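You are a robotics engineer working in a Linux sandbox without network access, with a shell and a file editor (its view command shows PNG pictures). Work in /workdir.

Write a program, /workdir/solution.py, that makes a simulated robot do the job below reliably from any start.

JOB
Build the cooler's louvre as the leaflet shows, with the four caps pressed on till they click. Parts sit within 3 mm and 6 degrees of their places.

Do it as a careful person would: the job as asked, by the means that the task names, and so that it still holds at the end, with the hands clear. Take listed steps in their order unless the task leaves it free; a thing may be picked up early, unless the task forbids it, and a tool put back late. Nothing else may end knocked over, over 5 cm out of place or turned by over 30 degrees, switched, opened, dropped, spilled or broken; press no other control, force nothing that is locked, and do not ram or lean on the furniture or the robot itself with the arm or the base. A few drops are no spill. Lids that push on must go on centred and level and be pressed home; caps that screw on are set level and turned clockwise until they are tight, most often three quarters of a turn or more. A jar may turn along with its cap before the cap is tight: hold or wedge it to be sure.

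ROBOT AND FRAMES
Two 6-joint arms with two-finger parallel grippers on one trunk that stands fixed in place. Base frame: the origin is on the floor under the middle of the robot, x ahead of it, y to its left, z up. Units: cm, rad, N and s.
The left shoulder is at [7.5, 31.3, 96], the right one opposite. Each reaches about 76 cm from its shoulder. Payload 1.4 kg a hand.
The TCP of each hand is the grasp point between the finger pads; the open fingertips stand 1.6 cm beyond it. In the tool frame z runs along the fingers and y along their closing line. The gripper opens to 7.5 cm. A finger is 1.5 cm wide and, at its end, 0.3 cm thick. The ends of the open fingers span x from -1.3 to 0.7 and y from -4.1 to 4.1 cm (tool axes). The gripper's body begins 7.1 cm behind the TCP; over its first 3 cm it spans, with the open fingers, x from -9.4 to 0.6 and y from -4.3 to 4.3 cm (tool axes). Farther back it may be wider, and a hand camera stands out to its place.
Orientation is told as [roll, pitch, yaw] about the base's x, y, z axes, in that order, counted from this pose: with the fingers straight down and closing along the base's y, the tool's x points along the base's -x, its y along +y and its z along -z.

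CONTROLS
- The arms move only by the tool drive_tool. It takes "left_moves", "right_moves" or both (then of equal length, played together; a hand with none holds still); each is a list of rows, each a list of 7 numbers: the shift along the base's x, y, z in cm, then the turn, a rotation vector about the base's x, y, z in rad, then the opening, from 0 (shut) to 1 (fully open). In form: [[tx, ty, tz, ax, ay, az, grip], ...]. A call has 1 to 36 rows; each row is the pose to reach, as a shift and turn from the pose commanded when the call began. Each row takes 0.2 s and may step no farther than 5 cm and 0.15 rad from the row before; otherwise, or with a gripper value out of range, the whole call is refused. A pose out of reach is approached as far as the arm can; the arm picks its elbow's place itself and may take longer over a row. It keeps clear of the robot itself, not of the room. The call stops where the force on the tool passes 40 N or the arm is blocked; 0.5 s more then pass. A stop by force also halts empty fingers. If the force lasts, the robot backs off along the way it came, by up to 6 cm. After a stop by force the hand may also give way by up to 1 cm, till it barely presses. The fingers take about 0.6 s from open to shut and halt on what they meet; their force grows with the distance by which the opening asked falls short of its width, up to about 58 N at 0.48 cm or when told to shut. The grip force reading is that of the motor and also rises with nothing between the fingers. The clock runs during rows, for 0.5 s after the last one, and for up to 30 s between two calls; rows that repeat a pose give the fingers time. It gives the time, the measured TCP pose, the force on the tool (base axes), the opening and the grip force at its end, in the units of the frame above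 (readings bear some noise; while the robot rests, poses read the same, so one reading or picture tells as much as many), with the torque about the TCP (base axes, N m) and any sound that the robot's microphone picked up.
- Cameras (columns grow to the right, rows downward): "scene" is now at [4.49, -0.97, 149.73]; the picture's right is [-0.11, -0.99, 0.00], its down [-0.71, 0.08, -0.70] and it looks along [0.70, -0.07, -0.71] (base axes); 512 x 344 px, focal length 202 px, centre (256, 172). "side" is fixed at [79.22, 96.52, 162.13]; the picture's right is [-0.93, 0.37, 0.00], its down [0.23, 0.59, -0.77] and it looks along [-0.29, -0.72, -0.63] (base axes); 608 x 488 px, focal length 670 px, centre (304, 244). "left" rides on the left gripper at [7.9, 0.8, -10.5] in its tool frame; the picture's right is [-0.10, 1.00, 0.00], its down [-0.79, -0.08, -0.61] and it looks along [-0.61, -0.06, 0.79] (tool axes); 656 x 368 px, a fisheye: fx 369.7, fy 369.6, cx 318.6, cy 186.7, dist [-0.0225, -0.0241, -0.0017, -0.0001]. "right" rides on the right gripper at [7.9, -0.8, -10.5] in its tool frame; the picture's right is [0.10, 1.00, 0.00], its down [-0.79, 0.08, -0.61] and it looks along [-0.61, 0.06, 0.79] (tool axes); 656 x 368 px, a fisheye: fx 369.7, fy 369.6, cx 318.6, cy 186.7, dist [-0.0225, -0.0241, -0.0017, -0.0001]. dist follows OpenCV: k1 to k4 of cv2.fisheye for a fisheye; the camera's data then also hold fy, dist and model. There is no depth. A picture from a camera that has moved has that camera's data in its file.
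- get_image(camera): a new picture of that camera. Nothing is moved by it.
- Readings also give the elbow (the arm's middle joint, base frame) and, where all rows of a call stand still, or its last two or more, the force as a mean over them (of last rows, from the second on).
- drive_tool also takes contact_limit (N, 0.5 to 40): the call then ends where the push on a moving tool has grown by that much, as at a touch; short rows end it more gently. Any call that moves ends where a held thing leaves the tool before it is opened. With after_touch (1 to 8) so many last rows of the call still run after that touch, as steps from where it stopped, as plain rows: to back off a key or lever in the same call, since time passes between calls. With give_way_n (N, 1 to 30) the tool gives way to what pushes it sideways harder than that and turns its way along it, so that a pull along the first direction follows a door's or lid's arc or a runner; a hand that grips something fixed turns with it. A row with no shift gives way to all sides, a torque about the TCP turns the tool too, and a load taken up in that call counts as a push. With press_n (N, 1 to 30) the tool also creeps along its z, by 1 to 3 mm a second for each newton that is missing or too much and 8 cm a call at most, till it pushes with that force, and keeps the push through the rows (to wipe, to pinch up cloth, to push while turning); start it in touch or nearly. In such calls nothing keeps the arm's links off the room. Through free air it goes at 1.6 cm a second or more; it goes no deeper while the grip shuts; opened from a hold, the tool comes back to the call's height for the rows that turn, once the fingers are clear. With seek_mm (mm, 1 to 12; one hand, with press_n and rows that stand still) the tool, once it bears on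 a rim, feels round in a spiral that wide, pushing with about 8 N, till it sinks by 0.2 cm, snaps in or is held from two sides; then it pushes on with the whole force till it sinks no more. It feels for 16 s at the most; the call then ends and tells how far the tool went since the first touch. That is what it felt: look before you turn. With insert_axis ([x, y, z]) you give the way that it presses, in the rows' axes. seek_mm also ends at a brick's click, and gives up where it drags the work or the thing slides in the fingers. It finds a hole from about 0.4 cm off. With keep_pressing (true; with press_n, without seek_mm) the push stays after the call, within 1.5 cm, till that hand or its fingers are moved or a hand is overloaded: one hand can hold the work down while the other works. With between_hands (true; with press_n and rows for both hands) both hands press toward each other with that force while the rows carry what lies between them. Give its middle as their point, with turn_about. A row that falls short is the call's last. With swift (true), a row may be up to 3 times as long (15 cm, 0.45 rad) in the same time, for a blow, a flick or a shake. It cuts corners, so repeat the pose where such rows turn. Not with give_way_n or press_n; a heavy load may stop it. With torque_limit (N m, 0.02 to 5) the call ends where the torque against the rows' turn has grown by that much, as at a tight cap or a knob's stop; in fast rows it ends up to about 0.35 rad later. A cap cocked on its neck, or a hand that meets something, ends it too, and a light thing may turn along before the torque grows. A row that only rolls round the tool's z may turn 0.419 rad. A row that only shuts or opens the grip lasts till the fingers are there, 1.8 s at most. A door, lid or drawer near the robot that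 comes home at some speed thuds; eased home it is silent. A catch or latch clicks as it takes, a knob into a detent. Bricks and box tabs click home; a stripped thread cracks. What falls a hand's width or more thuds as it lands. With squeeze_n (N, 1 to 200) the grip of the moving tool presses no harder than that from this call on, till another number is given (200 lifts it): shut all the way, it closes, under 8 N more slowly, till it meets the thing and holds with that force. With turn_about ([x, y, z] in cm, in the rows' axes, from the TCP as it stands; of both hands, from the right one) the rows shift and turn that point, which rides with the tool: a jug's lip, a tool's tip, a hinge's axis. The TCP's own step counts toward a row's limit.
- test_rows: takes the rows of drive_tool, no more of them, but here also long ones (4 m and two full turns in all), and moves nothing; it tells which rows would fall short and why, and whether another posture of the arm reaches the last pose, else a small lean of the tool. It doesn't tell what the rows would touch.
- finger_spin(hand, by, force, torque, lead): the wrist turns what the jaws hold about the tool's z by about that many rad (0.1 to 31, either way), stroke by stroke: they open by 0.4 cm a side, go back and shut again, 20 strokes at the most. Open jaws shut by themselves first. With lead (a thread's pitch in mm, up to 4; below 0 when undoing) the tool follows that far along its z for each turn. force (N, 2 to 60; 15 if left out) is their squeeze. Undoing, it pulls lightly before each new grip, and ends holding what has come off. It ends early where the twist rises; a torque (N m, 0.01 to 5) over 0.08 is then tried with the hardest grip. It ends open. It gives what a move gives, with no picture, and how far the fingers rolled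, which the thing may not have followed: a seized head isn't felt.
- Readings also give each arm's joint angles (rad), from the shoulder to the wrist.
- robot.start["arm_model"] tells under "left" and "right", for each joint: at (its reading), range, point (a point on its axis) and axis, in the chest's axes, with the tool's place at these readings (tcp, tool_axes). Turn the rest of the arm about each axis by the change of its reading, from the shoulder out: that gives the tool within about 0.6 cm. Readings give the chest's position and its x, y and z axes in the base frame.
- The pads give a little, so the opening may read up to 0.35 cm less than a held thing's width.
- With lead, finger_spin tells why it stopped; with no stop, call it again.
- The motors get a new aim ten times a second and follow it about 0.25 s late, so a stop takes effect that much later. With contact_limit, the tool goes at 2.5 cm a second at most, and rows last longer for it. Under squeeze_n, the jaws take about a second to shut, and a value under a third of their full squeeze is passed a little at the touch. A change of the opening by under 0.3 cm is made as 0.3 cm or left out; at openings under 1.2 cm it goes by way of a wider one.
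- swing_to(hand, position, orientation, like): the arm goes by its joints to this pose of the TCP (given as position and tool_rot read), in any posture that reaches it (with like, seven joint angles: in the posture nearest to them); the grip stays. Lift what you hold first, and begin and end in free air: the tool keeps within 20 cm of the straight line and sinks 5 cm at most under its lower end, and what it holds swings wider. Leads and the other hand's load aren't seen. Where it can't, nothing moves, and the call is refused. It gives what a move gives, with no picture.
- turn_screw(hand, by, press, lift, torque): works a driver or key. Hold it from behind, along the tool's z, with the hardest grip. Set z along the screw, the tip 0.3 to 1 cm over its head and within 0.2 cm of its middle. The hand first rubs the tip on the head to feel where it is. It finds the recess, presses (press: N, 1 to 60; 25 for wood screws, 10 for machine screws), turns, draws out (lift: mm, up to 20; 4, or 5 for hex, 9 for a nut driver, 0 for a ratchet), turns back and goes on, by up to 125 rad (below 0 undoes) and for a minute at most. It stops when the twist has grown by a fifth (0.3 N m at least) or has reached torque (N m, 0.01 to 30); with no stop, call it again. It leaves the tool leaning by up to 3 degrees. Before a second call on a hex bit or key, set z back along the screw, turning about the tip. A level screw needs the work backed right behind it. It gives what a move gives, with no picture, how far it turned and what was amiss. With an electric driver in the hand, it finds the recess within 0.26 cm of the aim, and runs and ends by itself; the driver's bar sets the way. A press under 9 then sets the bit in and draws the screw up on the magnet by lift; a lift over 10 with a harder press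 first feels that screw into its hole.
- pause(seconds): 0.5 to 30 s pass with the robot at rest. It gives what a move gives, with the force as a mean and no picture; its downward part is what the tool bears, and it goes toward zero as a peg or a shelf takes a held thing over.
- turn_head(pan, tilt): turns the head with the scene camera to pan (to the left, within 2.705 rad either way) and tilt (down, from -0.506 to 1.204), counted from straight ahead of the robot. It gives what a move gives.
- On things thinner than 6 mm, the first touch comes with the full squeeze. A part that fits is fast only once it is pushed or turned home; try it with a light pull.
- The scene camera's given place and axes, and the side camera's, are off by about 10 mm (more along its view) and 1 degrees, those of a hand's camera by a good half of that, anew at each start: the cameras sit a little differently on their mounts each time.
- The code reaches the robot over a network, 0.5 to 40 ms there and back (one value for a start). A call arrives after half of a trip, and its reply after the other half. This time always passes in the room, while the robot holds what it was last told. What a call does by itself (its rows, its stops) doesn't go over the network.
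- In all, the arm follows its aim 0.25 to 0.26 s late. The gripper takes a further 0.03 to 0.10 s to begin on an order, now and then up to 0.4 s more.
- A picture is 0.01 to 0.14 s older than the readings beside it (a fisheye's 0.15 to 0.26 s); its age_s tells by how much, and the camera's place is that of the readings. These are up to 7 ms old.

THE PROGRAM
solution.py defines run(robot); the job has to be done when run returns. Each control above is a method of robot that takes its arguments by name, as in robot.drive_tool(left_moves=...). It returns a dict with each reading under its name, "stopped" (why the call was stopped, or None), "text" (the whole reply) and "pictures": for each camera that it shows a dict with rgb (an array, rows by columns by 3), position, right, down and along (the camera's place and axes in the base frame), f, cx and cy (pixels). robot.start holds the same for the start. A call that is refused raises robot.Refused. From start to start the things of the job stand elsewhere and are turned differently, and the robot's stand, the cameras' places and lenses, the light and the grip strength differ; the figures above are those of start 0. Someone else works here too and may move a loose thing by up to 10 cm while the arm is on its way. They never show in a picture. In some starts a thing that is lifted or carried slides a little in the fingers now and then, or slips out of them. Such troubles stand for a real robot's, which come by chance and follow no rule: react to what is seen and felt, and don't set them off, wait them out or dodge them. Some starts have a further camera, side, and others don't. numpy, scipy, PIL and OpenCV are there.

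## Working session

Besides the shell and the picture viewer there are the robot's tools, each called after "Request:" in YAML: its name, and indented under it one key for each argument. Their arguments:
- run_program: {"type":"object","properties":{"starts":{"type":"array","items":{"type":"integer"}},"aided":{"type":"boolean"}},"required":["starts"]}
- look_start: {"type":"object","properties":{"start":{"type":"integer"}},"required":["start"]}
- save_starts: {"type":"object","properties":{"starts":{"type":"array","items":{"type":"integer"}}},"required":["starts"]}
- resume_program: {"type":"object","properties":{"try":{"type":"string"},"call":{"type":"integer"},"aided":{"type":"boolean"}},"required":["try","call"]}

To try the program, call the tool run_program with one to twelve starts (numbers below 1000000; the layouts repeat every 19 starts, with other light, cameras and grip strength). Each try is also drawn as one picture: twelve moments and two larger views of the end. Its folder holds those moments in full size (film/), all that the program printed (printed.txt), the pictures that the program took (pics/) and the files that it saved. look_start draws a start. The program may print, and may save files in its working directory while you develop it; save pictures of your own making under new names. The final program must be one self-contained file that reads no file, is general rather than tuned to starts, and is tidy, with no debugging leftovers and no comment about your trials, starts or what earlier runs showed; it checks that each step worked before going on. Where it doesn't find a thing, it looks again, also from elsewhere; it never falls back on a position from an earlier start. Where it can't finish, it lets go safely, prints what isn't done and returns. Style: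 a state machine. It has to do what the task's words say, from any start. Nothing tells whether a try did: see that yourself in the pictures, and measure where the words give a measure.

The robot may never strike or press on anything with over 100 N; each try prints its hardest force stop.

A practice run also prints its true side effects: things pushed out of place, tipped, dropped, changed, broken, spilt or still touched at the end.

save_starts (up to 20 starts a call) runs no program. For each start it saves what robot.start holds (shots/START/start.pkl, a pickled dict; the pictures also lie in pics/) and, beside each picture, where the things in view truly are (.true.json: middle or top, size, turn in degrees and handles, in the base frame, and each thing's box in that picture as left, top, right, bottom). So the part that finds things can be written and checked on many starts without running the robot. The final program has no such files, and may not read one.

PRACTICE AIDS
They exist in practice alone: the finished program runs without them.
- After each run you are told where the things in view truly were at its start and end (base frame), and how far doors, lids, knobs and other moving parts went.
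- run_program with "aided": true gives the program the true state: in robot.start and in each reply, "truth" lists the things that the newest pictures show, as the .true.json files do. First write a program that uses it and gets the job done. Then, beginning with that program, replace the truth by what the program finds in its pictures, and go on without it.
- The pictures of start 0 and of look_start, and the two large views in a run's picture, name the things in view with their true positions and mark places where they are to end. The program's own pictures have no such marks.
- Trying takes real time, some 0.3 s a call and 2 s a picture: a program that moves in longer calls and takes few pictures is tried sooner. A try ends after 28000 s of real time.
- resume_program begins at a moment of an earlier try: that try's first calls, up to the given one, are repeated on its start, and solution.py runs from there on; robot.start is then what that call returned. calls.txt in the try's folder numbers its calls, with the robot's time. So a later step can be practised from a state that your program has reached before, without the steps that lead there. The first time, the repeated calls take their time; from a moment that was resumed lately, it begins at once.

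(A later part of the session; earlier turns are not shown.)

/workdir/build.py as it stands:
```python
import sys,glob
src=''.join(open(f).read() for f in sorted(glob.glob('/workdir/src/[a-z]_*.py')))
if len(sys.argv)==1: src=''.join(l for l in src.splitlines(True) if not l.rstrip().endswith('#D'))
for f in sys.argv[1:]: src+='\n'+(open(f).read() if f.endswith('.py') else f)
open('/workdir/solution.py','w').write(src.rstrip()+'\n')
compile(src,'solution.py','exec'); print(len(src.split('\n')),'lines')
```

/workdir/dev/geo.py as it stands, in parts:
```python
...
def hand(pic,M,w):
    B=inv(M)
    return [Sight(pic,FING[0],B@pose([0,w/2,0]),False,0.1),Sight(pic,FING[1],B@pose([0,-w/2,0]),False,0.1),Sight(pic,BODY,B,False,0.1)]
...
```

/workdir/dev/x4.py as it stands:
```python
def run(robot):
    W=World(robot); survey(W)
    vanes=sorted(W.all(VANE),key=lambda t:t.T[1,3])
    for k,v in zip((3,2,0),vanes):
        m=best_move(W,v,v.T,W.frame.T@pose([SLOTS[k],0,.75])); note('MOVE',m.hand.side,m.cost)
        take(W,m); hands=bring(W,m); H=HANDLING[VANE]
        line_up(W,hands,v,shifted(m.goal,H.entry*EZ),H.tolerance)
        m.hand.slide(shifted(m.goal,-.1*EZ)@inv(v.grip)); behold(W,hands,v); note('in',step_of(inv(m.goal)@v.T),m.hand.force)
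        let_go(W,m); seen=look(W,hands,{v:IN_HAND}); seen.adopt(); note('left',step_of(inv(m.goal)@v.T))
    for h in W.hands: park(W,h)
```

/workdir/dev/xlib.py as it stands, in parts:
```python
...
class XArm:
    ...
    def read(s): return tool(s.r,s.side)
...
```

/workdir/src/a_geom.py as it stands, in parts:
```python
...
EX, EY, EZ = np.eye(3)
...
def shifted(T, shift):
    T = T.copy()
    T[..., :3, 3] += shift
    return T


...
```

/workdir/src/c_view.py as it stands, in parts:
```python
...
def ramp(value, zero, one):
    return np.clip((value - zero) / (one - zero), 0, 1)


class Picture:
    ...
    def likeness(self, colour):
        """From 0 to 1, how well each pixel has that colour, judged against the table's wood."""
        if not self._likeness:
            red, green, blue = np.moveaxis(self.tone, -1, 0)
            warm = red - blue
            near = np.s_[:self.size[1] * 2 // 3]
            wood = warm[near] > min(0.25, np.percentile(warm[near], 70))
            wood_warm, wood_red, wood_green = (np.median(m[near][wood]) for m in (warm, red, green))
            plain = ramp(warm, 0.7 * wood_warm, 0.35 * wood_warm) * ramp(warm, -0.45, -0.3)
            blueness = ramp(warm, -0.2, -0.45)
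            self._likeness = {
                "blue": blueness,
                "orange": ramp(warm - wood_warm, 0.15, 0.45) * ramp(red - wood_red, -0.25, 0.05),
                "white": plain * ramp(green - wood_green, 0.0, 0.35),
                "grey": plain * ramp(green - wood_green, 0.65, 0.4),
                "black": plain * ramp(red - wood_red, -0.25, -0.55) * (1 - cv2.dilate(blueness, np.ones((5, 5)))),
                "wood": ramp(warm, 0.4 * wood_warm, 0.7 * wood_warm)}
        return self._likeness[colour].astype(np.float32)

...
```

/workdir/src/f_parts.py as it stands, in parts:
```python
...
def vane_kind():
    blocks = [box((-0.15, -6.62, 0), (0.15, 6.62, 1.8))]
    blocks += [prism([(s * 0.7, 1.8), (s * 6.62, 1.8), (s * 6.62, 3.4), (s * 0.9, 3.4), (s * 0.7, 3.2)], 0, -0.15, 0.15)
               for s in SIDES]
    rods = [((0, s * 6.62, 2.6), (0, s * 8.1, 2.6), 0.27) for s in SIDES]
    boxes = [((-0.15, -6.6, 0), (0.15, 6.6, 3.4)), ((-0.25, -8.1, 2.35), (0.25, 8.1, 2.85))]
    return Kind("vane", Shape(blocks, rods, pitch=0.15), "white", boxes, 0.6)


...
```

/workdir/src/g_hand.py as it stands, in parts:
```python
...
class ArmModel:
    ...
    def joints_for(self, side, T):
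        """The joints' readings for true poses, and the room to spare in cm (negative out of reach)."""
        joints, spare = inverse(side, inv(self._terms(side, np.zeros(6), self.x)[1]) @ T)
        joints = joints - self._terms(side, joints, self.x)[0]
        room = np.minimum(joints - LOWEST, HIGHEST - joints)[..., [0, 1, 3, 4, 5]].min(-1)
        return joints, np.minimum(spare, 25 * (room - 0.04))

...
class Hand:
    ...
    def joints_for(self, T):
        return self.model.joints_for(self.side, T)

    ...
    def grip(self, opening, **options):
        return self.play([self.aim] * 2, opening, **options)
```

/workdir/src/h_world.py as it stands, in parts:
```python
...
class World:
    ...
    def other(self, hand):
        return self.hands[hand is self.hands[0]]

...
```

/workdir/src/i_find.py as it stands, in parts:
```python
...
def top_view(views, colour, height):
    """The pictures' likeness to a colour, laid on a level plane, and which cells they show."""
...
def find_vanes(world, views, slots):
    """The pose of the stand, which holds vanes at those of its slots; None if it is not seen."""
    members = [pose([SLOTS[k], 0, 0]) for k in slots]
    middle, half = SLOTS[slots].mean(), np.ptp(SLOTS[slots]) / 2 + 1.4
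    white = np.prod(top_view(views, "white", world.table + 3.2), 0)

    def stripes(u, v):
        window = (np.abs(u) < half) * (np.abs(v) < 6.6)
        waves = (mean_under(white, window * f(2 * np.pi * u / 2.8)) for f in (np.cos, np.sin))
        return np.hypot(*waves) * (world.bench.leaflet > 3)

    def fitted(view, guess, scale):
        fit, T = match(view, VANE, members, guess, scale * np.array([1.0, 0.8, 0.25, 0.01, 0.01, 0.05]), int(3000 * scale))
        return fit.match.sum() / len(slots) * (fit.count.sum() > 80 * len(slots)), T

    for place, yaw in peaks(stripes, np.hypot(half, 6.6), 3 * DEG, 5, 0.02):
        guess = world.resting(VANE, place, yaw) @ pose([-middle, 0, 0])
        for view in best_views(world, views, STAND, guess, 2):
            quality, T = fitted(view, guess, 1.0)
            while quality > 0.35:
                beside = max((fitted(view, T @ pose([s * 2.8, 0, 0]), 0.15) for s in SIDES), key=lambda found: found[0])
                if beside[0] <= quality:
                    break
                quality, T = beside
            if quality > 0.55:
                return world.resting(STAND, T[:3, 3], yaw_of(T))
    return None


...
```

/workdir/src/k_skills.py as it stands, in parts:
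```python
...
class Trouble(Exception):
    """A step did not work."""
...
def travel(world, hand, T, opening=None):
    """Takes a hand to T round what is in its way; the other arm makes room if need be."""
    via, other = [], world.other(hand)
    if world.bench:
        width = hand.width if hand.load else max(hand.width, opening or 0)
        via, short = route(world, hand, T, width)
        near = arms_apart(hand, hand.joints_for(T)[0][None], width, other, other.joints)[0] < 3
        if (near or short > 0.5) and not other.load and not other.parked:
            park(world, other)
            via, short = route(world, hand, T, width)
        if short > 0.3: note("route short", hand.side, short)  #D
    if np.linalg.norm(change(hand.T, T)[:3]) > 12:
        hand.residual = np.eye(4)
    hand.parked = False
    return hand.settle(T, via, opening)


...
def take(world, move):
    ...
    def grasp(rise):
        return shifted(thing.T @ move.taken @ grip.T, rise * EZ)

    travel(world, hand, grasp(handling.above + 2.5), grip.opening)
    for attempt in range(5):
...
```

Request:
run_program:
  starts: [0,4,12]

```text
start 0: the program ran to its end; ended at 75 s after 32 calls; force stops 0; side effects: louvre vane is still touched; picture: runs/010_start0/film.png
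truly, at the start (base frame, cm): vane middle [46.5, 36.9, 76.0], turned -62.0 degrees; vane middle [47.8, 34.4, 76.0], turned -62.0 degrees; vane middle [49.1, 31.9, 76.0], turned -62.0 degrees; vane middle [50.4, 29.5, 76.0], turned -62.0 degrees; vane middle [51.7, 27.0, 76.0], turned -62.0 degrees; vane middle [53.0, 24.5, 76.0], turned -62.0 degrees; vane middle [54.3, 22.0, 76.0], turned -62.0 degrees; vane middle [55.6, 19.6, 76.0], turned -62.0 degrees; link bar middle [40.4, -37.5, 75.8], turned 104.0 degrees; keeper strip middle [53.1, -31.7, 75.4], turned -98.0 degrees; keeper strip middle [58.5, -32.5, 75.4], turned -98.0 degrees; press cap middle [71.9, -31.8, 74.5], turned -5.0 degrees; press cap middle [44.6, -13.8, 74.5], turned -159.0 degrees; press cap middle [67.7, -20.5, 74.5], turned 95.0 degrees; press cap middle [64.1, -18.9, 74.5], turned 177.0 degrees; strip rest middle [55.8, -32.1, 74.3], turned -98.0 degrees
truly, at the end (base frame, cm): vane middle [46.4, 37.0, 76.0], turned -62.0 degrees; vane middle [47.7, 34.5, 76.0], turned -62.0 degrees; vane middle [49.0, 32.0, 76.0], turned -62.0 degrees; vane middle [50.3, 29.5, 76.0], turned -62.0 degrees; vane middle [51.7, 27.1, 76.0], turned -62.0 degrees; vane middle [53.0, 24.6, 76.0], turned -62.0 degrees; vane middle [54.3, 22.1, 76.0], turned -62.0 degrees; vane middle [51.7, 4.3, 79.6], turned 125.0 degrees; link bar middle [40.4, -37.5, 75.8], turned 104.0 degrees; keeper strip middle [53.1, -31.7, 75.4], turned -98.0 degrees; keeper strip middle [58.5, -32.5, 75.4], turned -98.0 degrees; press cap middle [71.9, -31.8, 74.5], turned -5.0 degrees; press cap middle [44.6, -13.8, 74.5], turned -159.0 degrees; press cap middle [67.7, -20.5, 74.5], turned 95.0 degrees; press cap middle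 [64.1, -18.9, 74.5], turned 177.0 degrees; louvre frame middle [56.3, -2.3, 77.3], turned -92.0 degrees
Traceback (most recent call last):
  File "solution.py", line 1598, in run
    try: _run(_Rec(robot))
         ~~~~^^^^^^^^^^^^^
  File "solution.py", line 1557, in run
    line_up(W,hands,v,shifted(m.goal,H.entry*EZ),H.tolerance)
    ~~~~~~~^^^^^^^^^^^^^^^^^^^^^^^^^^^^^^^^^^^^^^^^^^^^^^^^^^
  File "solution.py", line 1473, in line_up
    behold(world, hands, thing)
    ~~~~~~^^^^^^^^^^^^^^^^^^^^^
  File "solution.py", line 1462, in behold
    raise Lost(f"the {thing.kind.name} does not show in the fingers")
<run_path>.Lost: the vane does not show in the fingers

start 4: the program ran to its end; ended at 233 s after 137 calls; force stops 0; side effects: none; picture: runs/010_start4/film.png
truly, at the start (base frame, cm): vane middle [54.0, 42.9, 76.4], turned -96.0 degrees; vane middle [53.7, 40.1, 76.4], turned -96.0 degrees; vane middle [53.4, 37.3, 76.4], turned -96.0 degrees; vane middle [53.1, 34.6, 76.4], turned -96.0 degrees; vane middle [52.8, 31.8, 76.4], turned -96.0 degrees; vane middle [52.5, 29.0, 76.4], turned -96.0 degrees; vane middle [52.2, 26.2, 76.4], turned -96.0 degrees; vane middle [51.9, 23.4, 76.4], turned -96.0 degrees; link bar middle [38.7, -22.0, 76.2], turned 67.0 degrees; keeper strip middle [47.8, -30.5, 75.8], turned -86.0 degrees; keeper strip middle [53.2, -30.1, 75.8], turned -86.0 degrees; press cap middle [66.8, 0.3, 74.9], turned 141.0 degrees; press cap middle [54.7, -13.0, 74.9], turned 155.0 degrees; press cap middle [37.7, -8.9, 74.9], turned 115.0 degrees; press cap middle [62.6, -30.5, 74.9], turned 71.0 degrees; strip rest middle [50.5, -30.3, 74.7], turned -86.0 degrees
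truly, at the end (base frame, cm): vane middle [54.0, 42.9, 76.4], turned -96.0 degrees; vane middle [53.7, 40.1, 76.4], turned -96.0 degrees; vane middle [53.4, 37.3, 76.4], turned -96.0 degrees; vane middle [53.1, 34.6, 76.4], turned -96.0 degrees; vane middle [52.8, 31.8, 76.4], turned -96.0 degrees; vane middle [55.0, 12.7, 77.8], turned 120.0 degrees; vane middle [50.1, 8.7, 76.4], turned 159.0 degrees; vane middle [54.8, 7.0, 75.0], turned 144.0 degrees; link bar middle [38.7, -22.0, 76.2], turned 67.0 degrees; keeper strip middle [47.8, -30.5, 75.8], turned -86.0 degrees; keeper strip middle [53.2, -30.1, 75.8], turned -86.0 degrees; press cap middle [66.8, 0.3, 74.9], turned 141.0 degrees; press cap middle [54.7, -13.0, 74.9], turned 155.0 degrees; press cap middle [37.7, -8.9, 74.9], turned 115.0 degrees; press cap middle [62.6, -30.5, 74.9], turned 71.0 degrees; strip rest middle [50.5, -30.3, 74.7], turned -86.0 degrees

start 12: the program ran to its end; ended at 53 s after 22 calls; force stops 0; side effects: none; picture: runs/010_start12/film.png
truly, at the start (base frame, cm): vane middle [55.5, 42.6, 76.7], turned -93.0 degrees; vane middle [55.4, 39.8, 76.7], turned -93.0 degrees; vane middle [55.2, 37.0, 76.7], turned -93.0 degrees; vane middle [55.1, 34.2, 76.7], turned -93.0 degrees; vane middle [54.9, 31.4, 76.7], turned -93.0 degrees; vane middle [54.8, 28.6, 76.7], turned -93.0 degrees; vane middle [54.6, 25.8, 76.7], turned -93.0 degrees; vane middle [54.5, 23.0, 76.7], turned -93.0 degrees; link bar middle [40.3, -37.8, 76.5], turned -94.0 degrees; keeper strip middle [46.8, -37.3, 76.1], turned -105.0 degrees; keeper strip middle [52.1, -38.7, 76.1], turned -105.0 degrees; press cap middle [68.5, -19.9, 75.2], turned -128.0 degrees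; press cap middle [47.9, -20.3, 75.2], turned 39.0 degrees; press cap middle [60.3, -51.7, 75.2], turned 154.0 degrees; strip rest middle [49.5, -38.0, 75.0], turned -105.0 degrees; vane stand middle [55.0, 32.8, 75.2], turned -93.0 degrees
truly, at the end (base frame, cm): vane middle [55.5, 42.6, 76.7], turned -93.0 degrees; vane middle [55.4, 39.8, 76.7], turned -93.0 degrees; vane middle [55.2, 37.0, 76.7], turned -93.0 degrees; vane middle [55.1, 34.2, 76.7], turned -93.0 degrees; vane middle [54.9, 31.4, 76.7], turned -93.0 degrees; vane middle [54.8, 28.6, 76.7], turned -93.0 degrees; vane middle [54.6, 25.8, 76.7], turned -93.0 degrees; vane middle [54.5, 23.0, 76.7], turned -93.0 degrees; link bar middle [40.3, -37.8, 76.5], turned -94.0 degrees; keeper strip middle [46.8, -37.3, 76.1], turned -105.0 degrees; keeper strip middle [52.1, -38.7, 76.1], turned -105.0 degrees; press cap middle [68.5, -19.9, 75.2], turned -128.0 degrees; press cap middle [47.9, -20.3, 75.2], turned 39.0 degrees; press cap middle [65.3, -15.0, 75.2], turned -144.0 degrees; vane stand middle [55.0, 32.8, 75.2], turned -93.0 degrees; louvre frame middle [54.3, -1.8, 78.1], turned -94.0 degrees
Traceback (most recent call last):
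  File "solution.py", line 1598, in run
    try: _run(_Rec(robot))
         ~~~~^^^^^^^^^^^^^
  File "solution.py", line 1556, in run
    take(W,m); hands=bring(W,m); H=HANDLING[VANE]
    ~~~~^^^^^
  File "solution.py", line 1429, in take
    raise Lost(f"the {thing.kind.name} is not where it was")
<run_path>.Lost: the vane is not where it was
```

```bash
cd /workdir/runs && cat 010_start0/notes.txt | head -20; head -30 010_start4/notes.txt; head -5 010_start12/notes.txt; ls 010_start0 010_start12
```

```text
[18] found [8, 2, 1, 4]
[18] MOVE left 0.95
[20]   look l:F0.88/437 t0.74/174 c0.96 x [ 0.38  0.06  0.05 -0.27 -0.09  0.  ]
[20] take left vane [ 0.44  0.04 -2.54  0.01  0.01 -0.  ]
[22]   look l:F0.82/495 t0.81/165 c0.84 x [-0.11 -0.06 -0.1   0.04  0.1   0.  ]
[22] take left vane [-0.09 -0.03  0.01  0.    0.01  0.  ]
[23] down [-0.11 -0.   -0.17  0.    0.   -0.  ] [-0.2  0.4 -0.2]
[24] shut 0.25 30.50 [-0.06 -0.   -0.01  0.    0.   -0.  ]
[26] route short left 0.44
[30]   look l:F0.79/700 t0.64/127 r:F0.65/684 t0.23/204 c0.47 x [ 1.02  0.03 -0.49  0.6  -0.17 -0.13 -0.01  0.08 -0.32]
[32]   look l:F0.79/700 t0.54/105 r:F0.72/659 t0.39/222 c0.67 x [ 1.03  0.03 -0.5   0.6  -0.14 -0.08 -0.38 -1.12  0.39]
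[32] Traceback (most recent call last):
  File "solution.py", line 1598, in run
    try: _run(_Rec(robot))
         ~~~~^^^^^^^^^^^^^
  File "solution.py", line 1557, in run
    line_up(W,hands,v,shifted(m.goal,H.entry*EZ),H.tolerance)
    ~~~~~~~^^^^^^^^^^^^^^^^^^^^^^^^^^^^^^^^^^^^^^^^^^^^^^^^^^
  File "solution.py", line 1473, in line_up
    behold(world, hands, thing)
[18] found [8, 2, 1, 4]
[18] MOVE left 0.49
[20]   look l:F0.79/700 t0.64/266 c0.90 x [ 0.32  0.15  0.04  0.21 -0.27  0.03]
[20] take left vane [ 0.38 -0.05 -2.6   0.01  0.01 -0.  ]
[22]   look l:F0.81/700 t0.69/308 c0.72 x [-0.03 -0.03 -0.02  0.02  0.01  0.02]
[22] take left vane [-0.02  0.1   0.07  0.01 -0.    0.01]
[23] down [ 0.06 -0.04  0.21  0.01 -0.01  0.  ] [-0.6  0.2 -0.2]
[24] shut 0.25 30.70 [ 0.07 -0.07  0.25  0.01 -0.   -0.01]
[29]   look l:F0.63/700 t0.67/120 r:F0.75/700 t0.78/298 c0.68 x [ 1.01 -0.46 -0.28  0.59  0.09 -0.17 -0.02 -0.18 -0.11]
[29] line vane [-3.13 -0.73 -2.19  0.24  0.11  0.8 ] [-0.5 -0.8 -0.6]
[32]   look l:F0.65/700 t0.76/93 r:F0.73/700 t0.79/308 c0.71 x [ 0.15 -0.21 -0.06  0.03  0.03 -0.01 -0.04 -0.05 -0.03]
[32] line vane [-2.15 -0.51 -2.94  0.24  0.09  0.78] [0.  1.1 3. ]
[35]   look l:F0.67/700 t0.78/119 r:F0.75/700 t0.81/291 c0.68 x [ 0.05  0.12 -0.09  0.   -0.    0.04  0.07 -0.01  0.  ]
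[35] line vane [-2.32 -0.74 -2.85  0.25  0.1   0.8 ] [ 1.4 -0.2  1.3]
[38]   look l:F0.65/700 t0.79/119 r:F0.71/700 t0.78/295 c0.74 x [-0.09  0.22 -0.02 -0.    0.   -0.02  0.   -0.01  0.01]
[38] line vane [-2.35 -0.71 -2.77  0.26  0.11  0.79] [4.4 0.  4. ]
[41]   look l:F0.66/700 t0.76/118 r:F0.75/700 t0.78/292 c0.73 x [ 0.04 -0.08  0.01 -0.   -0.01  0.02 -0.    0.01  0.01]
[41] line vane [-2.4  -0.71 -2.79  0.25  0.11  0.79] [2.9 0.4 4.6]
[44]   look l:F0.67/700 t0.75/116 r:F0.74/700 t0.80/292 c0.73 x [ 0.09 -0.24 -0.01  0.01  0.   -0.02 -0.02 -0.05  0.01]
[44] line vane [-2.22 -0.69 -2.86  0.24  0.1   0.79] [0.6 0.4 3.7]
[47]   look l:F0.66/700 t0.78/115 r:F0.73/700 t0.77/292 c0.70 x [-0.04  0.24 -0.04 -0.   -0.   -0.02  0.03  0.    0.01]
[47] line vane [-2.29 -0.75 -2.87  0.24  0.1   0.8 ] [ 4.6 -0.1  5.4]
[51]   look l:F0.66/700 t0.47/119 r:F0.72/652 t0.56/266 c0.59 x [ 0.07 -0.34  0.01  0.05 -0.03 -0.01 -0.23 -0.07  0.12]
[51] in [-2.84 -0.91 -1.34  0.14  0.07  0.73] [ 4.3 -1.3  8.9]
[55]   look l:F0.66/700 t0.32/216 r:F0.71/656 t0.36/252 c0.28 x [-0.12  0.18  0.29 -0.04  0.   -0.04 -0.03 -0.07 -0.16]
[55] left [-2.84 -0.97 -1.51  0.16  0.12  0.83]
[55] MOVE left 0.99
[57]   look l:F0.74/700 t0.80/297 c0.64 x [-0.1  -0.65  0.06  0.04 -0.09  0.03]
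[57] take left vane [ 3.31 -0.6  -0.32 -0.05 -0.13  0.05]
[59]   look l:F0.77/700 t0.65/295 c0.70 x [ 0.09 -0.17  0.07 -0.04  0.02  0.01]
[18] found [8, 2, 1, 4]
[18] MOVE left 0.56
[20]   look l:F0.83/700 t0.74/267 c0.49 x [ 0.45  0.2   0.12  0.45 -0.05  0.02]
[20] take left vane [ 0.27  0.28 -2.41  0.02  0.02  0.  ]
[22]   look l:F0.79/601 t0.75/317 c0.25 x [ 0.02 -0.06 -0.1   0.06 -0.    0.02]
010_start0:
calls.txt
film
film.png
log.pkl
look0020.jpg
look0022.jpg
look0030.jpg
look0032.jpg
notes.txt
pics
printed.txt
solution.py

010_start12:
calls.txt
film
film.png
log.pkl
look0020.jpg
look0022.jpg
notes.txt
pics
printed.txt
solution.py
```

View /workdir/runs/010_start4/look0029.jpg

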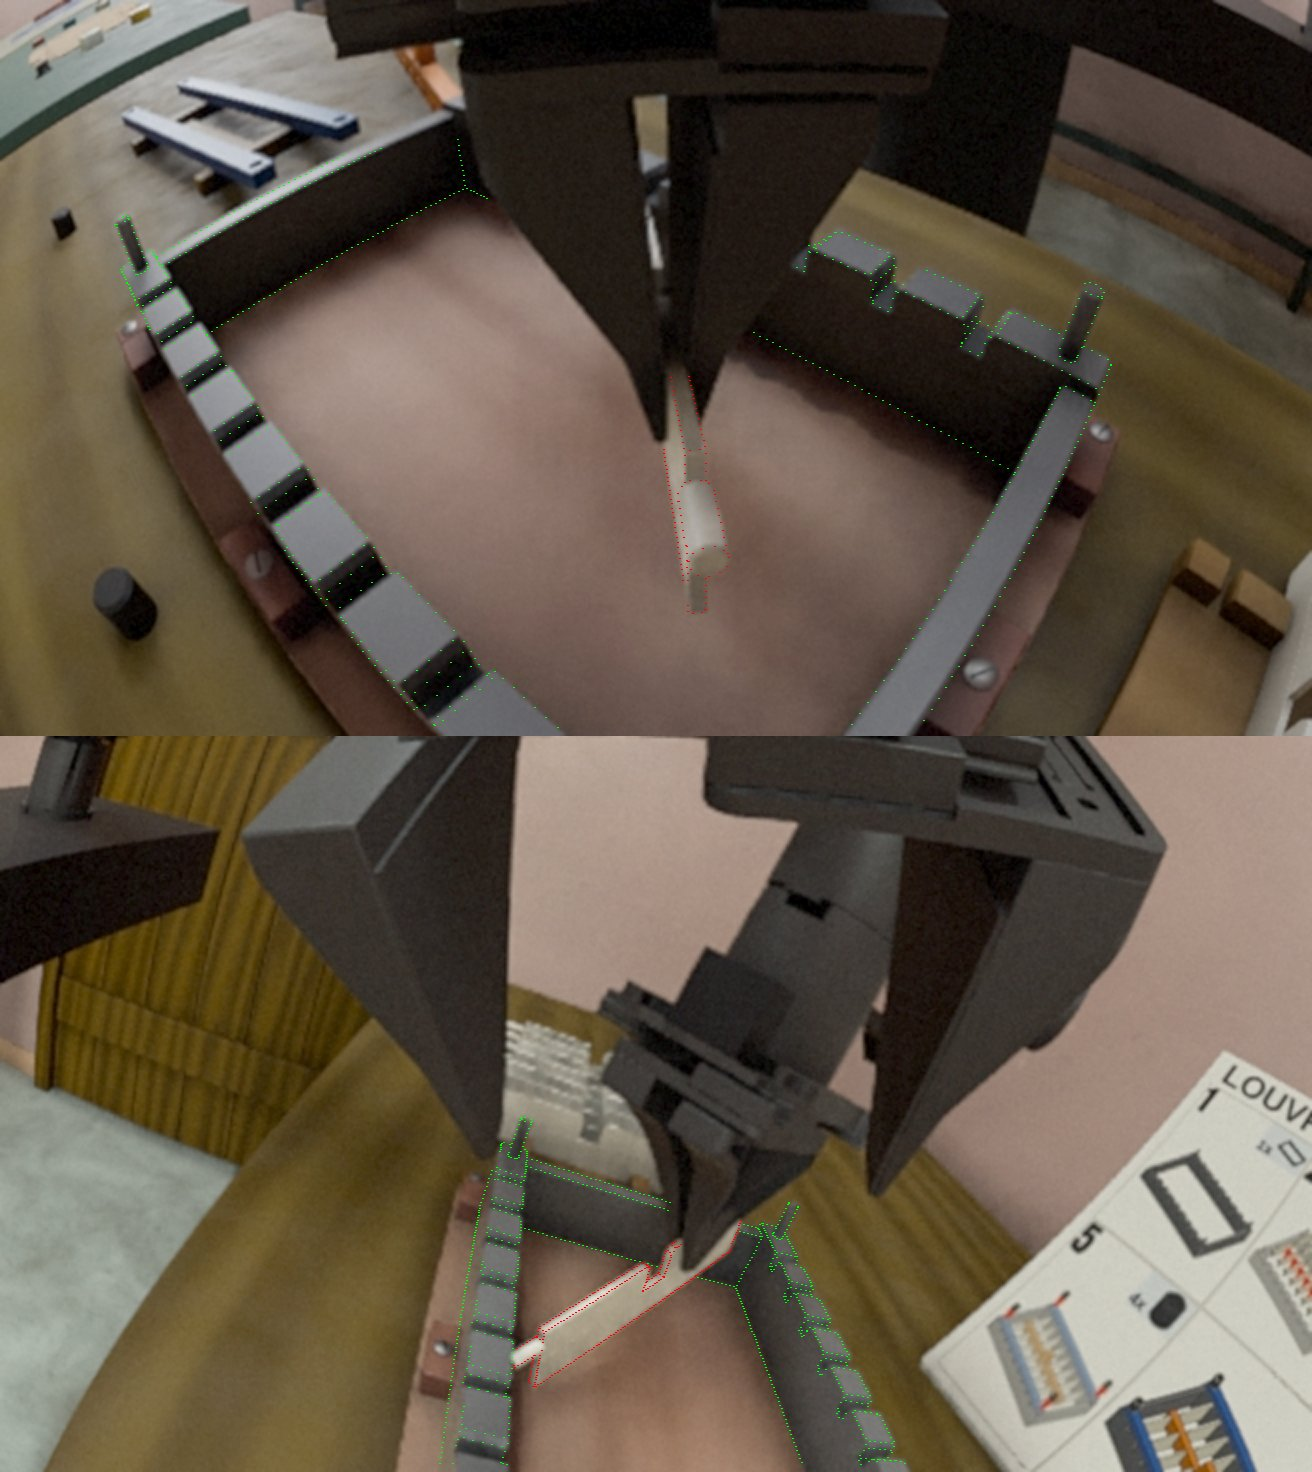

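View /workdir/runs/010_start12/look0022.jpg

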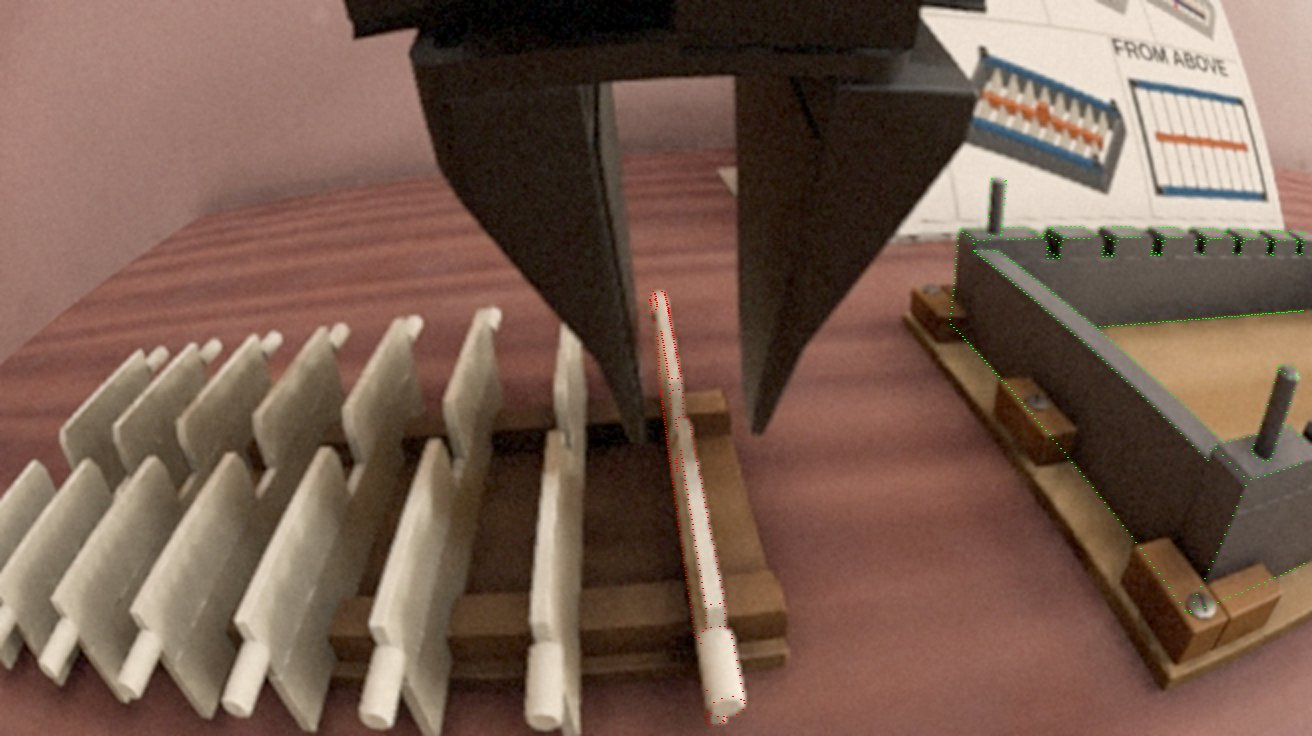

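```bash
cd /workdir && python3 - <<'E'
s=open('src/k_skills.py').read()
s=s.replace('''        return shifted(thing.T @ move.taken @ grip.T, rise * EZ)

''','''        return shifted(thing.T @ grip.T, rise * EZ)

    thing.T = thing.T @ move.taken
''')
s=s.replace('''    via, other = [], world.other(hand)
''','''    via, other = [], world.other(hand)
    if hand.joints_for(T)[1] < -1.5:
        raise Trouble(f"the {hand.side} hand can't reach its place")
''')
open('src/k_skills.py','w').write(s)
s=open('src/c_view.py').read()
s=s.replace('''                "grey": plain''','''                "cream": ramp(warm, 1.1 * wood_warm, 0.6 * wood_warm) * ramp(green - wood_green, 0.0, 0.3),
                "grey": plain''')
open('src/c_view.py','w').write(s)
s=open('src/f_parts.py').read()
s=s.replace('pitch=0.15), "white"','pitch=0.15), "cream"')
open('src/f_parts.py','w').write(s)
s=open('src/i_find.py').read()
s=s.replace('top_view(views, "white", world.table + 3.2)','top_view(views, "cream", world.table + 3.2)')
open('src/i_find.py','w').write(s)
E
python3 build.py dev/x4.py dev/rec.py
```

```text
1607 lines
```

Request:
run_program:
  starts: [0,4,12]

```text
start 0: the program ran to its end; ended at 155 s after 90 calls; force stops 0; side effects: none; picture: runs/011_start0/film.png
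truly, at the start (base frame, cm): vane middle [46.5, 36.9, 76.0], turned -62.0 degrees; vane middle [47.8, 34.4, 76.0], turned -62.0 degrees; vane middle [49.1, 31.9, 76.0], turned -62.0 degrees; vane middle [50.4, 29.5, 76.0], turned -62.0 degrees; vane middle [51.7, 27.0, 76.0], turned -62.0 degrees; vane middle [53.0, 24.5, 76.0], turned -62.0 degrees; vane middle [54.3, 22.0, 76.0], turned -62.0 degrees; vane middle [55.6, 19.6, 76.0], turned -62.0 degrees; link bar middle [40.4, -37.5, 75.8], turned 104.0 degrees; keeper strip middle [53.1, -31.7, 75.4], turned -98.0 degrees; keeper strip middle [58.5, -32.5, 75.4], turned -98.0 degrees; press cap middle [71.9, -31.8, 74.5], turned -5.0 degrees; press cap middle [44.6, -13.8, 74.5], turned -159.0 degrees; press cap middle [67.7, -20.5, 74.5], turned 95.0 degrees; press cap middle [64.1, -18.9, 74.5], turned 177.0 degrees; strip rest middle [55.8, -32.1, 74.3], turned -98.0 degrees
truly, at the end (base frame, cm): vane middle [46.3, 37.1, 76.0], turned -62.0 degrees; vane middle [47.6, 34.7, 76.0], turned -62.0 degrees; vane middle [48.9, 32.2, 76.0], turned -62.0 degrees; vane middle [50.2, 29.7, 76.0], turned -62.0 degrees; vane middle [51.6, 27.2, 76.0], turned -62.0 degrees; vane middle [56.8, 7.7, 76.8], turned -92.0 degrees; vane middle [56.6, 2.1, 76.8], turned -92.0 degrees; vane middle [56.5, -0.8, 76.8], turned -92.0 degrees; link bar middle [40.4, -37.5, 75.8], turned 104.0 degrees; keeper strip middle [53.1, -31.7, 75.4], turned -98.0 degrees; keeper strip middle [58.5, -32.5, 75.4], turned -98.0 degrees; press cap middle [71.9, -31.8, 74.5], turned -5.0 degrees; press cap middle [44.6, -13.8, 74.5], turned -159.0 degrees; press cap middle [67.7, -20.5, 74.5], turned 95.0 degrees; press cap middle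 [64.1, -18.9, 74.5], turned 177.0 degrees; vane stand middle [50.9, 28.5, 74.4], turned -62.0 degrees

start 4: the program ran to its end; ended at 177 s after 110 calls; force stops 0; side effects: none; picture: runs/011_start4/film.png
truly, at the start (base frame, cm): vane middle [54.0, 42.9, 76.4], turned -96.0 degrees; vane middle [53.7, 40.1, 76.4], turned -96.0 degrees; vane middle [53.4, 37.3, 76.4], turned -96.0 degrees; vane middle [53.1, 34.6, 76.4], turned -96.0 degrees; vane middle [52.8, 31.8, 76.4], turned -96.0 degrees; vane middle [52.5, 29.0, 76.4], turned -96.0 degrees; vane middle [52.2, 26.2, 76.4], turned -96.0 degrees; vane middle [51.9, 23.4, 76.4], turned -96.0 degrees; link bar middle [38.7, -22.0, 76.2], turned 67.0 degrees; keeper strip middle [47.8, -30.5, 75.8], turned -86.0 degrees; keeper strip middle [53.2, -30.1, 75.8], turned -86.0 degrees; press cap middle [66.8, 0.3, 74.9], turned 141.0 degrees; press cap middle [54.7, -13.0, 74.9], turned 155.0 degrees; press cap middle [37.7, -8.9, 74.9], turned 115.0 degrees; press cap middle [62.6, -30.5, 74.9], turned 71.0 degrees; strip rest middle [50.5, -30.3, 74.7], turned -86.0 degrees
truly, at the end (base frame, cm): vane middle [54.0, 43.0, 76.4], turned -96.0 degrees; vane middle [53.7, 40.2, 76.4], turned -96.0 degrees; vane middle [53.4, 37.4, 76.4], turned -96.0 degrees; vane middle [53.1, 34.6, 76.4], turned -96.0 degrees; vane middle [52.8, 31.8, 76.4], turned -96.0 degrees; vane middle [54.4, 13.6, 77.2], turned -93.0 degrees; vane middle [54.7, 8.0, 78.5], turned -92.0 degrees; vane middle [54.6, 5.2, 78.5], turned -92.0 degrees; link bar middle [38.7, -22.0, 76.2], turned 67.0 degrees; keeper strip middle [47.8, -30.5, 75.8], turned -86.0 degrees; keeper strip middle [53.2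, -30.1, 75.8], turned -86.0 degrees; press cap middle [66.8, 0.3, 74.9], turned 141.0 degrees; press cap middle [54.7, -13.0, 74.9], turned 155.0 degrees; press cap middle [37.7, -8.9, 74.9], turned 115.0 degrees; press cap middle [62.6, -30.5, 74.9], turned 71.0 degrees; strip rest middle [50.5, -30.3, 74.7], turned -86.0 degrees

start 12: the program ran to its end; ended at 92 s after 55 calls; force stops 0; side effects: none; picture: runs/011_start12/film.png
truly, at the start (base frame, cm): vane middle [55.5, 42.6, 76.7], turned -93.0 degrees; vane middle [55.4, 39.8, 76.7], turned -93.0 degrees; vane middle [55.2, 37.0, 76.7], turned -93.0 degrees; vane middle [55.1, 34.2, 76.7], turned -93.0 degrees; vane middle [54.9, 31.4, 76.7], turned -93.0 degrees; vane middle [54.8, 28.6, 76.7], turned -93.0 degrees; vane middle [54.6, 25.8, 76.7], turned -93.0 degrees; vane middle [54.5, 23.0, 76.7], turned -93.0 degrees; link bar middle [40.3, -37.8, 76.5], turned -94.0 degrees; keeper strip middle [46.8, -37.3, 76.1], turned -105.0 degrees; keeper strip middle [52.1, -38.7, 76.1], turned -105.0 degrees; press cap middle [68.5, -19.9, 75.2], turned -128.0 degrees; press cap middle [47.9, -20.3, 75.2], turned 39.0 degrees; press cap middle [60.3, -51.7, 75.2], turned 154.0 degrees; strip rest middle [49.5, -38.0, 75.0], turned -105.0 degrees; vane stand middle [55.0, 32.8, 75.2], turned -93.0 degrees
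truly, at the end (base frame, cm): vane middle [55.5, 42.6, 76.7], turned -93.0 degrees; vane middle [55.4, 39.8, 76.7], turned -93.0 degrees; vane middle [55.2, 37.0, 76.7], turned -93.0 degrees; vane middle [55.1, 34.2, 76.7], turned -93.0 degrees; vane middle [54.9, 31.4, 76.7], turned -93.0 degrees; vane middle [54.8, 28.6, 76.7], turned -93.0 degrees; vane middle [54.6, 25.8, 76.7], turned -93.0 degrees; vane middle [54.4, -0.8, 78.0], turned -97.0 degrees; link bar middle [40.3, -37.8, 76.5], turned -94.0 degrees; keeper strip middle [46.8, -37.3, 76.1], turned -105.0 degrees; keeper strip middle [52.1, -38.7, 76.1], turned -105.0 degrees; press cap middle [68.5, -19.9, 75.2], turned -128.0 degrees; press cap middle [47.9, -20.3, 75.2], turned 39.0 degrees; press cap middle [65.3, -15.0, 75.2], turned -144.0 degrees; press cap middle [60.3, -51.7, 75.2], turned 154.0 degrees; louvre frame middle [54.3, -1.8, 78.1], turned -94.0 degrees
Traceback (most recent call last):
  File "solution.py", line 1602, in run
    try: _run(_Rec(robot))
         ~~~~^^^^^^^^^^^^^
  File "solution.py", line 1559, in run
    m=best_move(W,v,v.T,W.frame.T@pose([SLOTS[k],0,.75])); note('MOVE',m.hand.side,m.cost)
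                                                                       ^^^^^^
AttributeError: 'NoneType' object has no attribute 'hand'
```

```bash
cd /workdir/runs && for s in 0 4 12; do echo == $s; grep -v "look" 011_start$s/notes.txt | head -44| cut -c1-110; done; grep look 011_start4/notes.txt | head -12
```

```text
== 0
[18] found [8, 2, 1, 4]
[18] MOVE left 0.95
[20] take left vane [ 0.35  0.04 -2.4   0.01  0.01 -0.  ]
[22] take left vane [ 0.01  0.12  0.04 -0.    0.    0.01]
[23] down [ 0.   -0.13  0.01  0.   -0.   -0.01] [-0.2  0.2  0.8]
[24] shut 0.25 30.70 [ 0.04 -0.09  0.18  0.01 -0.   -0.01]
[29] line vane [-0.17 -0.02  0.84  0.   -0.01  0.  ] [-0.6  0.5  0.3]
[32] line vane [ 0.04 -0.   -0.08  0.    0.   -0.  ] [ 0.1 -0.3  0. ]
[35] in [ 0.02  0.15  0.25  0.   -0.01  0.01] [-1.1 -0.7 -0.5]
[39] left [ 0.02  0.14 -0.05 -0.   -0.01  0.01]
[39] MOVE left 0.70
[41] take left vane [-0.1   0.29 -2.51 -0.01  0.   -0.  ]
[43] take left vane [-0.16 -0.06  0.02  0.01  0.01 -0.  ]
[45] take left vane [ 0.08  0.12  0.03 -0.   -0.   -0.  ]
[46] down [-0.09 -0.01 -0.11  0.   -0.   -0.01] [-0.8  0.1  0.2]
[47] shut 0.25 30.20 [-0.03 -0.03  0.03  0.   -0.   -0.  ]
[51] line vane [-0.06  0.12  0.88 -0.   -0.   -0.  ] [-0.8 -0.2 -0.4]
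[54] line vane [ 0.01  0.05  0.14  0.01  0.   -0.01] [-0.8 -0.6  0.2]
[57] in [-0.01  0.11  0.25  0.01  0.    0.  ] [ 0.3  0.8 -0.1]
[61] left [0.01 0.09 0.   0.01 0.01 0.  ]
[61] MOVE left 0.64
[63] take left vane [-0.06  0.32 -2.35  0.01 -0.    0.  ]
[65] take left vane [ 0.04  0.05  0.02  0.    0.01 -0.  ]
[66] down [-0.   -0.06  0.01  0.   -0.   -0.  ] [-0.1 -0.4  0.1]
[67] shut 0.25 30.50 [-0.05 -0.04  0.06  0.   -0.   -0.  ]
[72] line vane [-0.   -0.01  0.97  0.01 -0.01 -0.01] [ 0.2 -0.7  1.2]
[75] line vane [-0.12  0.01 -0.18 -0.    0.    0.  ] [-0.5 -0.2 -0.4]
[78] line vane [ 0.03  0.04  0.3   0.   -0.    0.  ] [ 0.2  0.9 -0.8]
[81] line vane [ 0.01 -0.01 -0.16 -0.   -0.01 -0.01] [-0.7 -0.2 -0.1]
[84] in [ 0.02  0.02  0.04  0.   -0.01  0.  ] [-0.2 -0.5  0.2]
[88] left [-0.03 -0.    0.01 -0.   -0.01  0.01]
[90] cpu 25.23
== 4
[18] found [8, 2, 1, 4]
[18] MOVE left 0.49
[20] take left vane [ 0.29 -0.15 -2.54  0.02  0.01  0.01]
[22] take left vane [ 0.02  0.06  0.03  0.    0.   -0.01]
[23] down [ 0.08  0.03  0.2   0.   -0.01 -0.01] [-0.5  0.1 -0.3]
[24] shut 0.25 30.80 [ 0.05  0.06  0.24  0.01 -0.01 -0.01]
[29] line vane [ 0.02 -0.24  0.7  -0.   -0.01  0.  ] [ 0.3  0.3 -0.1]
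[32] line vane [ 0.19  0.16  0.08  0.   -0.   -0.  ] [-0.4  1.6  0.6]
[35] line vane [-0.17 -0.06  0.24  0.    0.    0.  ] [ 0.1  0.4 -0.1]
[38] line vane [-0.14 -0.29 -0.32 -0.01 -0.01 -0.  ] [-1.1  2.   0.1]
[41] line vane [ 0.05  0.19  0.01  0.    0.01 -0.  ] [ 0.2 -0.8  0.7]
[44] line vane [ 0.16 -0.07  0.07  0.   -0.01 -0.  ] [-1.8  1.1  0. ]
[47] line vane [-0.06  0.14  0.2   0.    0.01  0.  ] [-0.5  0.4 -0.2]
[50] in [ 0.41  1.    1.82  0.09 -0.05 -0.  ] [-2.7  0.3  4.5]
[54] left [ 0.25  0.96  1.51  0.17 -0.09 -0.  ]
[54] MOVE left 0.49
[56] take left vane [-0.05 -0.08 -1.92  0.01 -0.    0.01]
[58] take left vane [-0.08 -0.08  0.03  0.01  0.    0.  ]
[59] down [ 0.06  0.   -0.15  0.01 -0.   -0.  ] [0.2 0.4 1. ]
[60] shut 0.25 31.00 [ 0.14 -0.01 -0.03  0.01 -0.   -0.01]
[65] line vane [ 0.15 -0.4   0.68 -0.06 -0.    0.01] [-1.3  0.8 -0.2]
[68] line vane [-0.08  0.1   0.14  0.   -0.    0.  ] [-0.5  0.4  0.1]
[71] line vane [-0.02 -0.12 -0.2  -0.01 -0.   -0.  ] [0.5 0.3 0.1]
[74] line vane [0.06 0.08 0.04 0.   0.01 0.  ] [ 1.  -0.9  0.2]
[77] in [ 0.21  0.87  1.84  0.06 -0.01  0.01] [-2.9  0.5  4.9]
[81] left [ 0.17  0.8   1.53  0.14 -0.07 -0.  ]
[81] MOVE left 0.47
[83] take left vane [-0.07 -0.21 -2.47  0.01  0.    0.  ]
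[85] take left vane [ 0.04  0.04  0.14  0.01 -0.   -0.  ]
[86] down [ 0.04  0.12  0.04  0.   -0.   -0.  ] [0.6 0.7 0.6]
[87] shut 0.25 30.60 [-0.    0.02  0.21  0.   -0.   -0.  ]
[92] line vane [ 0.39 -0.39  0.41 -0.14 -0.03 -0.04] [-2.6  0.5  0.7]
[95] line vane [-0.27  0.05 -0.43 -0.02  0.03  0.04] [ 0.1 -0.3  0. ]
[98] line vane [ 0.08  0.11  0.01 -0.   -0.    0.  ] [ 0.9  0.7 -0.5]
[101] line vane [-0.08 -0.04  0.06 -0.01  0.   -0.  ] [ 0.8  0.6 -0.5]
[104] in [ 0.01  0.14  0.2   0.01 -0.02  0.  ] [ 0.3 -0.4 -0.1]
[108] left [ 0.1   0.13  0.05  0.01 -0.03 -0.01]
[110] cpu 30.23
== 12
[18] found [8, 2, 1, 4]
[18] MOVE left 0.56
[20] take left vane [ 0.44  0.05 -2.34  0.02  0.01  0.  ]
[22] take left vane [ 0.06  0.06  0.03  0.   -0.    0.  ]
[23] down [ 0.03 -0.01 -0.07  0.   -0.01 -0.  ] [ 0.1 -0.1  0. ]
[24] shut 0.26 29.30 [ 0.08 -0.06  0.08  0.01 -0.   -0.  ]
[29] line vane [-0.19  0.05  0.67  0.01 -0.01  0.01] [-0.9  0.5 -0.5]
[30] STOP left None time_s: 72.5
left_position: [51.2, -1.18, 84.25]
left_tool_rot: [-0.019, -0.492, -0.037]
left_wrist_force: [-0.5, 1.0, -0.8]
left_torque: [-0.01, 0.0,
[32] line vane [ 0.15 -0.06  1.31  0.02  0.03 -0.02] [-0.5  1.  -0.8]
[33] STOP left None time_s: 74.9
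left_position: [51.34, -1.39, 84.09]
left_tool_rot: [-0.035, -0.496, -0.031]
left_wrist_force: [-1.0, 1.2, 0.2]
left_torque: [-0.03, -0.0
[35] line vane [ 0.59  0.03  1.14  0.02  0.02 -0.02] [-1.   1.2  0.2]
[36] STOP left None time_s: 77.7
left_position: [51.41, -1.08, 83.84]
left_tool_rot: [-0.045, -0.49, -0.014]
left_wrist_force: [0.3, -0.8, -0.1]
left_torque: [0.01, 0.01,
[38] line vane [ 0.27  0.07  0.9   0.02  0.   -0.01] [ 0.3 -0.8 -0.1]
[39] STOP left None time_s: 80.0
left_position: [51.22, -1.12, 84.31]
left_tool_rot: [-0.031, -0.491, -0.021]
left_wrist_force: [-1.1, 0.2, -0.4]
left_torque: [0.0, 0.01,
[41] line vane [ 0.15 -0.02  1.37  0.02  0.01 -0.01] [-1.1  0.2 -0.4]
[42] STOP left None time_s: 82.2
left_position: [51.26, -1.32, 84.45]
left_tool_rot: [-0.025, -0.499, -0.035]
left_wrist_force: [-0.6, 1.0, 0.5]
left_torque: [0.02, 0.0, 
[44] line vane [ 0.36  0.06  1.52  0.02  0.02 -0.02] [-0.6  1.   0.5]
[45] STOP left None time_s: 84.7
left_position: [51.15, -1.41, 84.17]
left_tool_rot: [-0.026, -0.496, -0.04]
left_wrist_force: [-0.8, 0.5, 0.0]
left_torque: [0.01, -0.01,
[47] line vane [ 0.52 -0.15  1.25  0.02  0.02 -0.03] [-0.8  0.5  0. ]
[48] STOP left None time_s: 87.2
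[20]   look l:F0.79/700 t0.66/297 c0.92 x [ 0.33  0.18  0.08 -0.16  0.23  0.04]
[22]   look l:F0.80/700 t0.66/297 c0.95 x [-0.04 -0.03 -0.06 -0.02  0.05  0.02]
[29]   look l:F0.72/700 t0.69/123 r:F0.77/551 t0.84/217 c0.96 x [ 0.1   0.02  0.01  0.45  0.18 -0.2   0.06  0.07 -0.15]
[32]   look l:F0.74/700 t0.76/123 r:F0.74/572 t0.89/205 c0.96 x [-0.02  0.   -0.04  0.02  0.08  0.09 -0.02  0.04 -0.03]
[35]   look l:F0.75/700 t0.72/123 r:F0.78/577 t0.85/221 c0.96 x [ 0.    0.01  0.    0.02 -0.08 -0.07  0.01 -0.04  0.01]
[38]   look l:F0.75/700 t0.76/123 r:F0.75/578 t0.83/224 c0.96 x [-0.06  0.12 -0.02  0.03  0.03  0.02 -0.02 -0.01 -0.01]
[41]   look l:F0.74/700 t0.76/123 r:F0.78/576 t0.85/207 c0.96 x [ 0.05 -0.09  0.04 -0.01  0.03  0.03  0.01  0.05 -0.01]
[44]   look l:F0.75/700 t0.74/121 r:F0.79/570 t0.85/222 c0.96 x [-0.04 -0.17 -0.04 -0.   -0.02 -0.04  0.   -0.05  0.03]
[47]   look l:F0.75/700 t0.72/123 r:F0.77/572 t0.87/206 c0.96 x [ 0.03  0.14  0.04 -0.02  0.03  0.05  0.    0.03 -0.01]
[50]   look l:F0.73/700 t0.68/114 r:F0.81/565 t0.87/215 c0.96 x [-0.01  0.1  -0.12 -0.03  0.03 -0.08  0.15  0.04  0.18]
[54]   look l:F0.75/700 t0.71/263 r:F0.80/673 t0.80/215 c0.98 x [ 0.11  0.05  0.11 -0.04  0.03  0.   -0.17 -0.07 -0.3 ]
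[56]   look l:F0.76/700 t0.70/298 c0.88 x [ 0.12  0.1   0.08 -0.04 -0.13  0.03]
```

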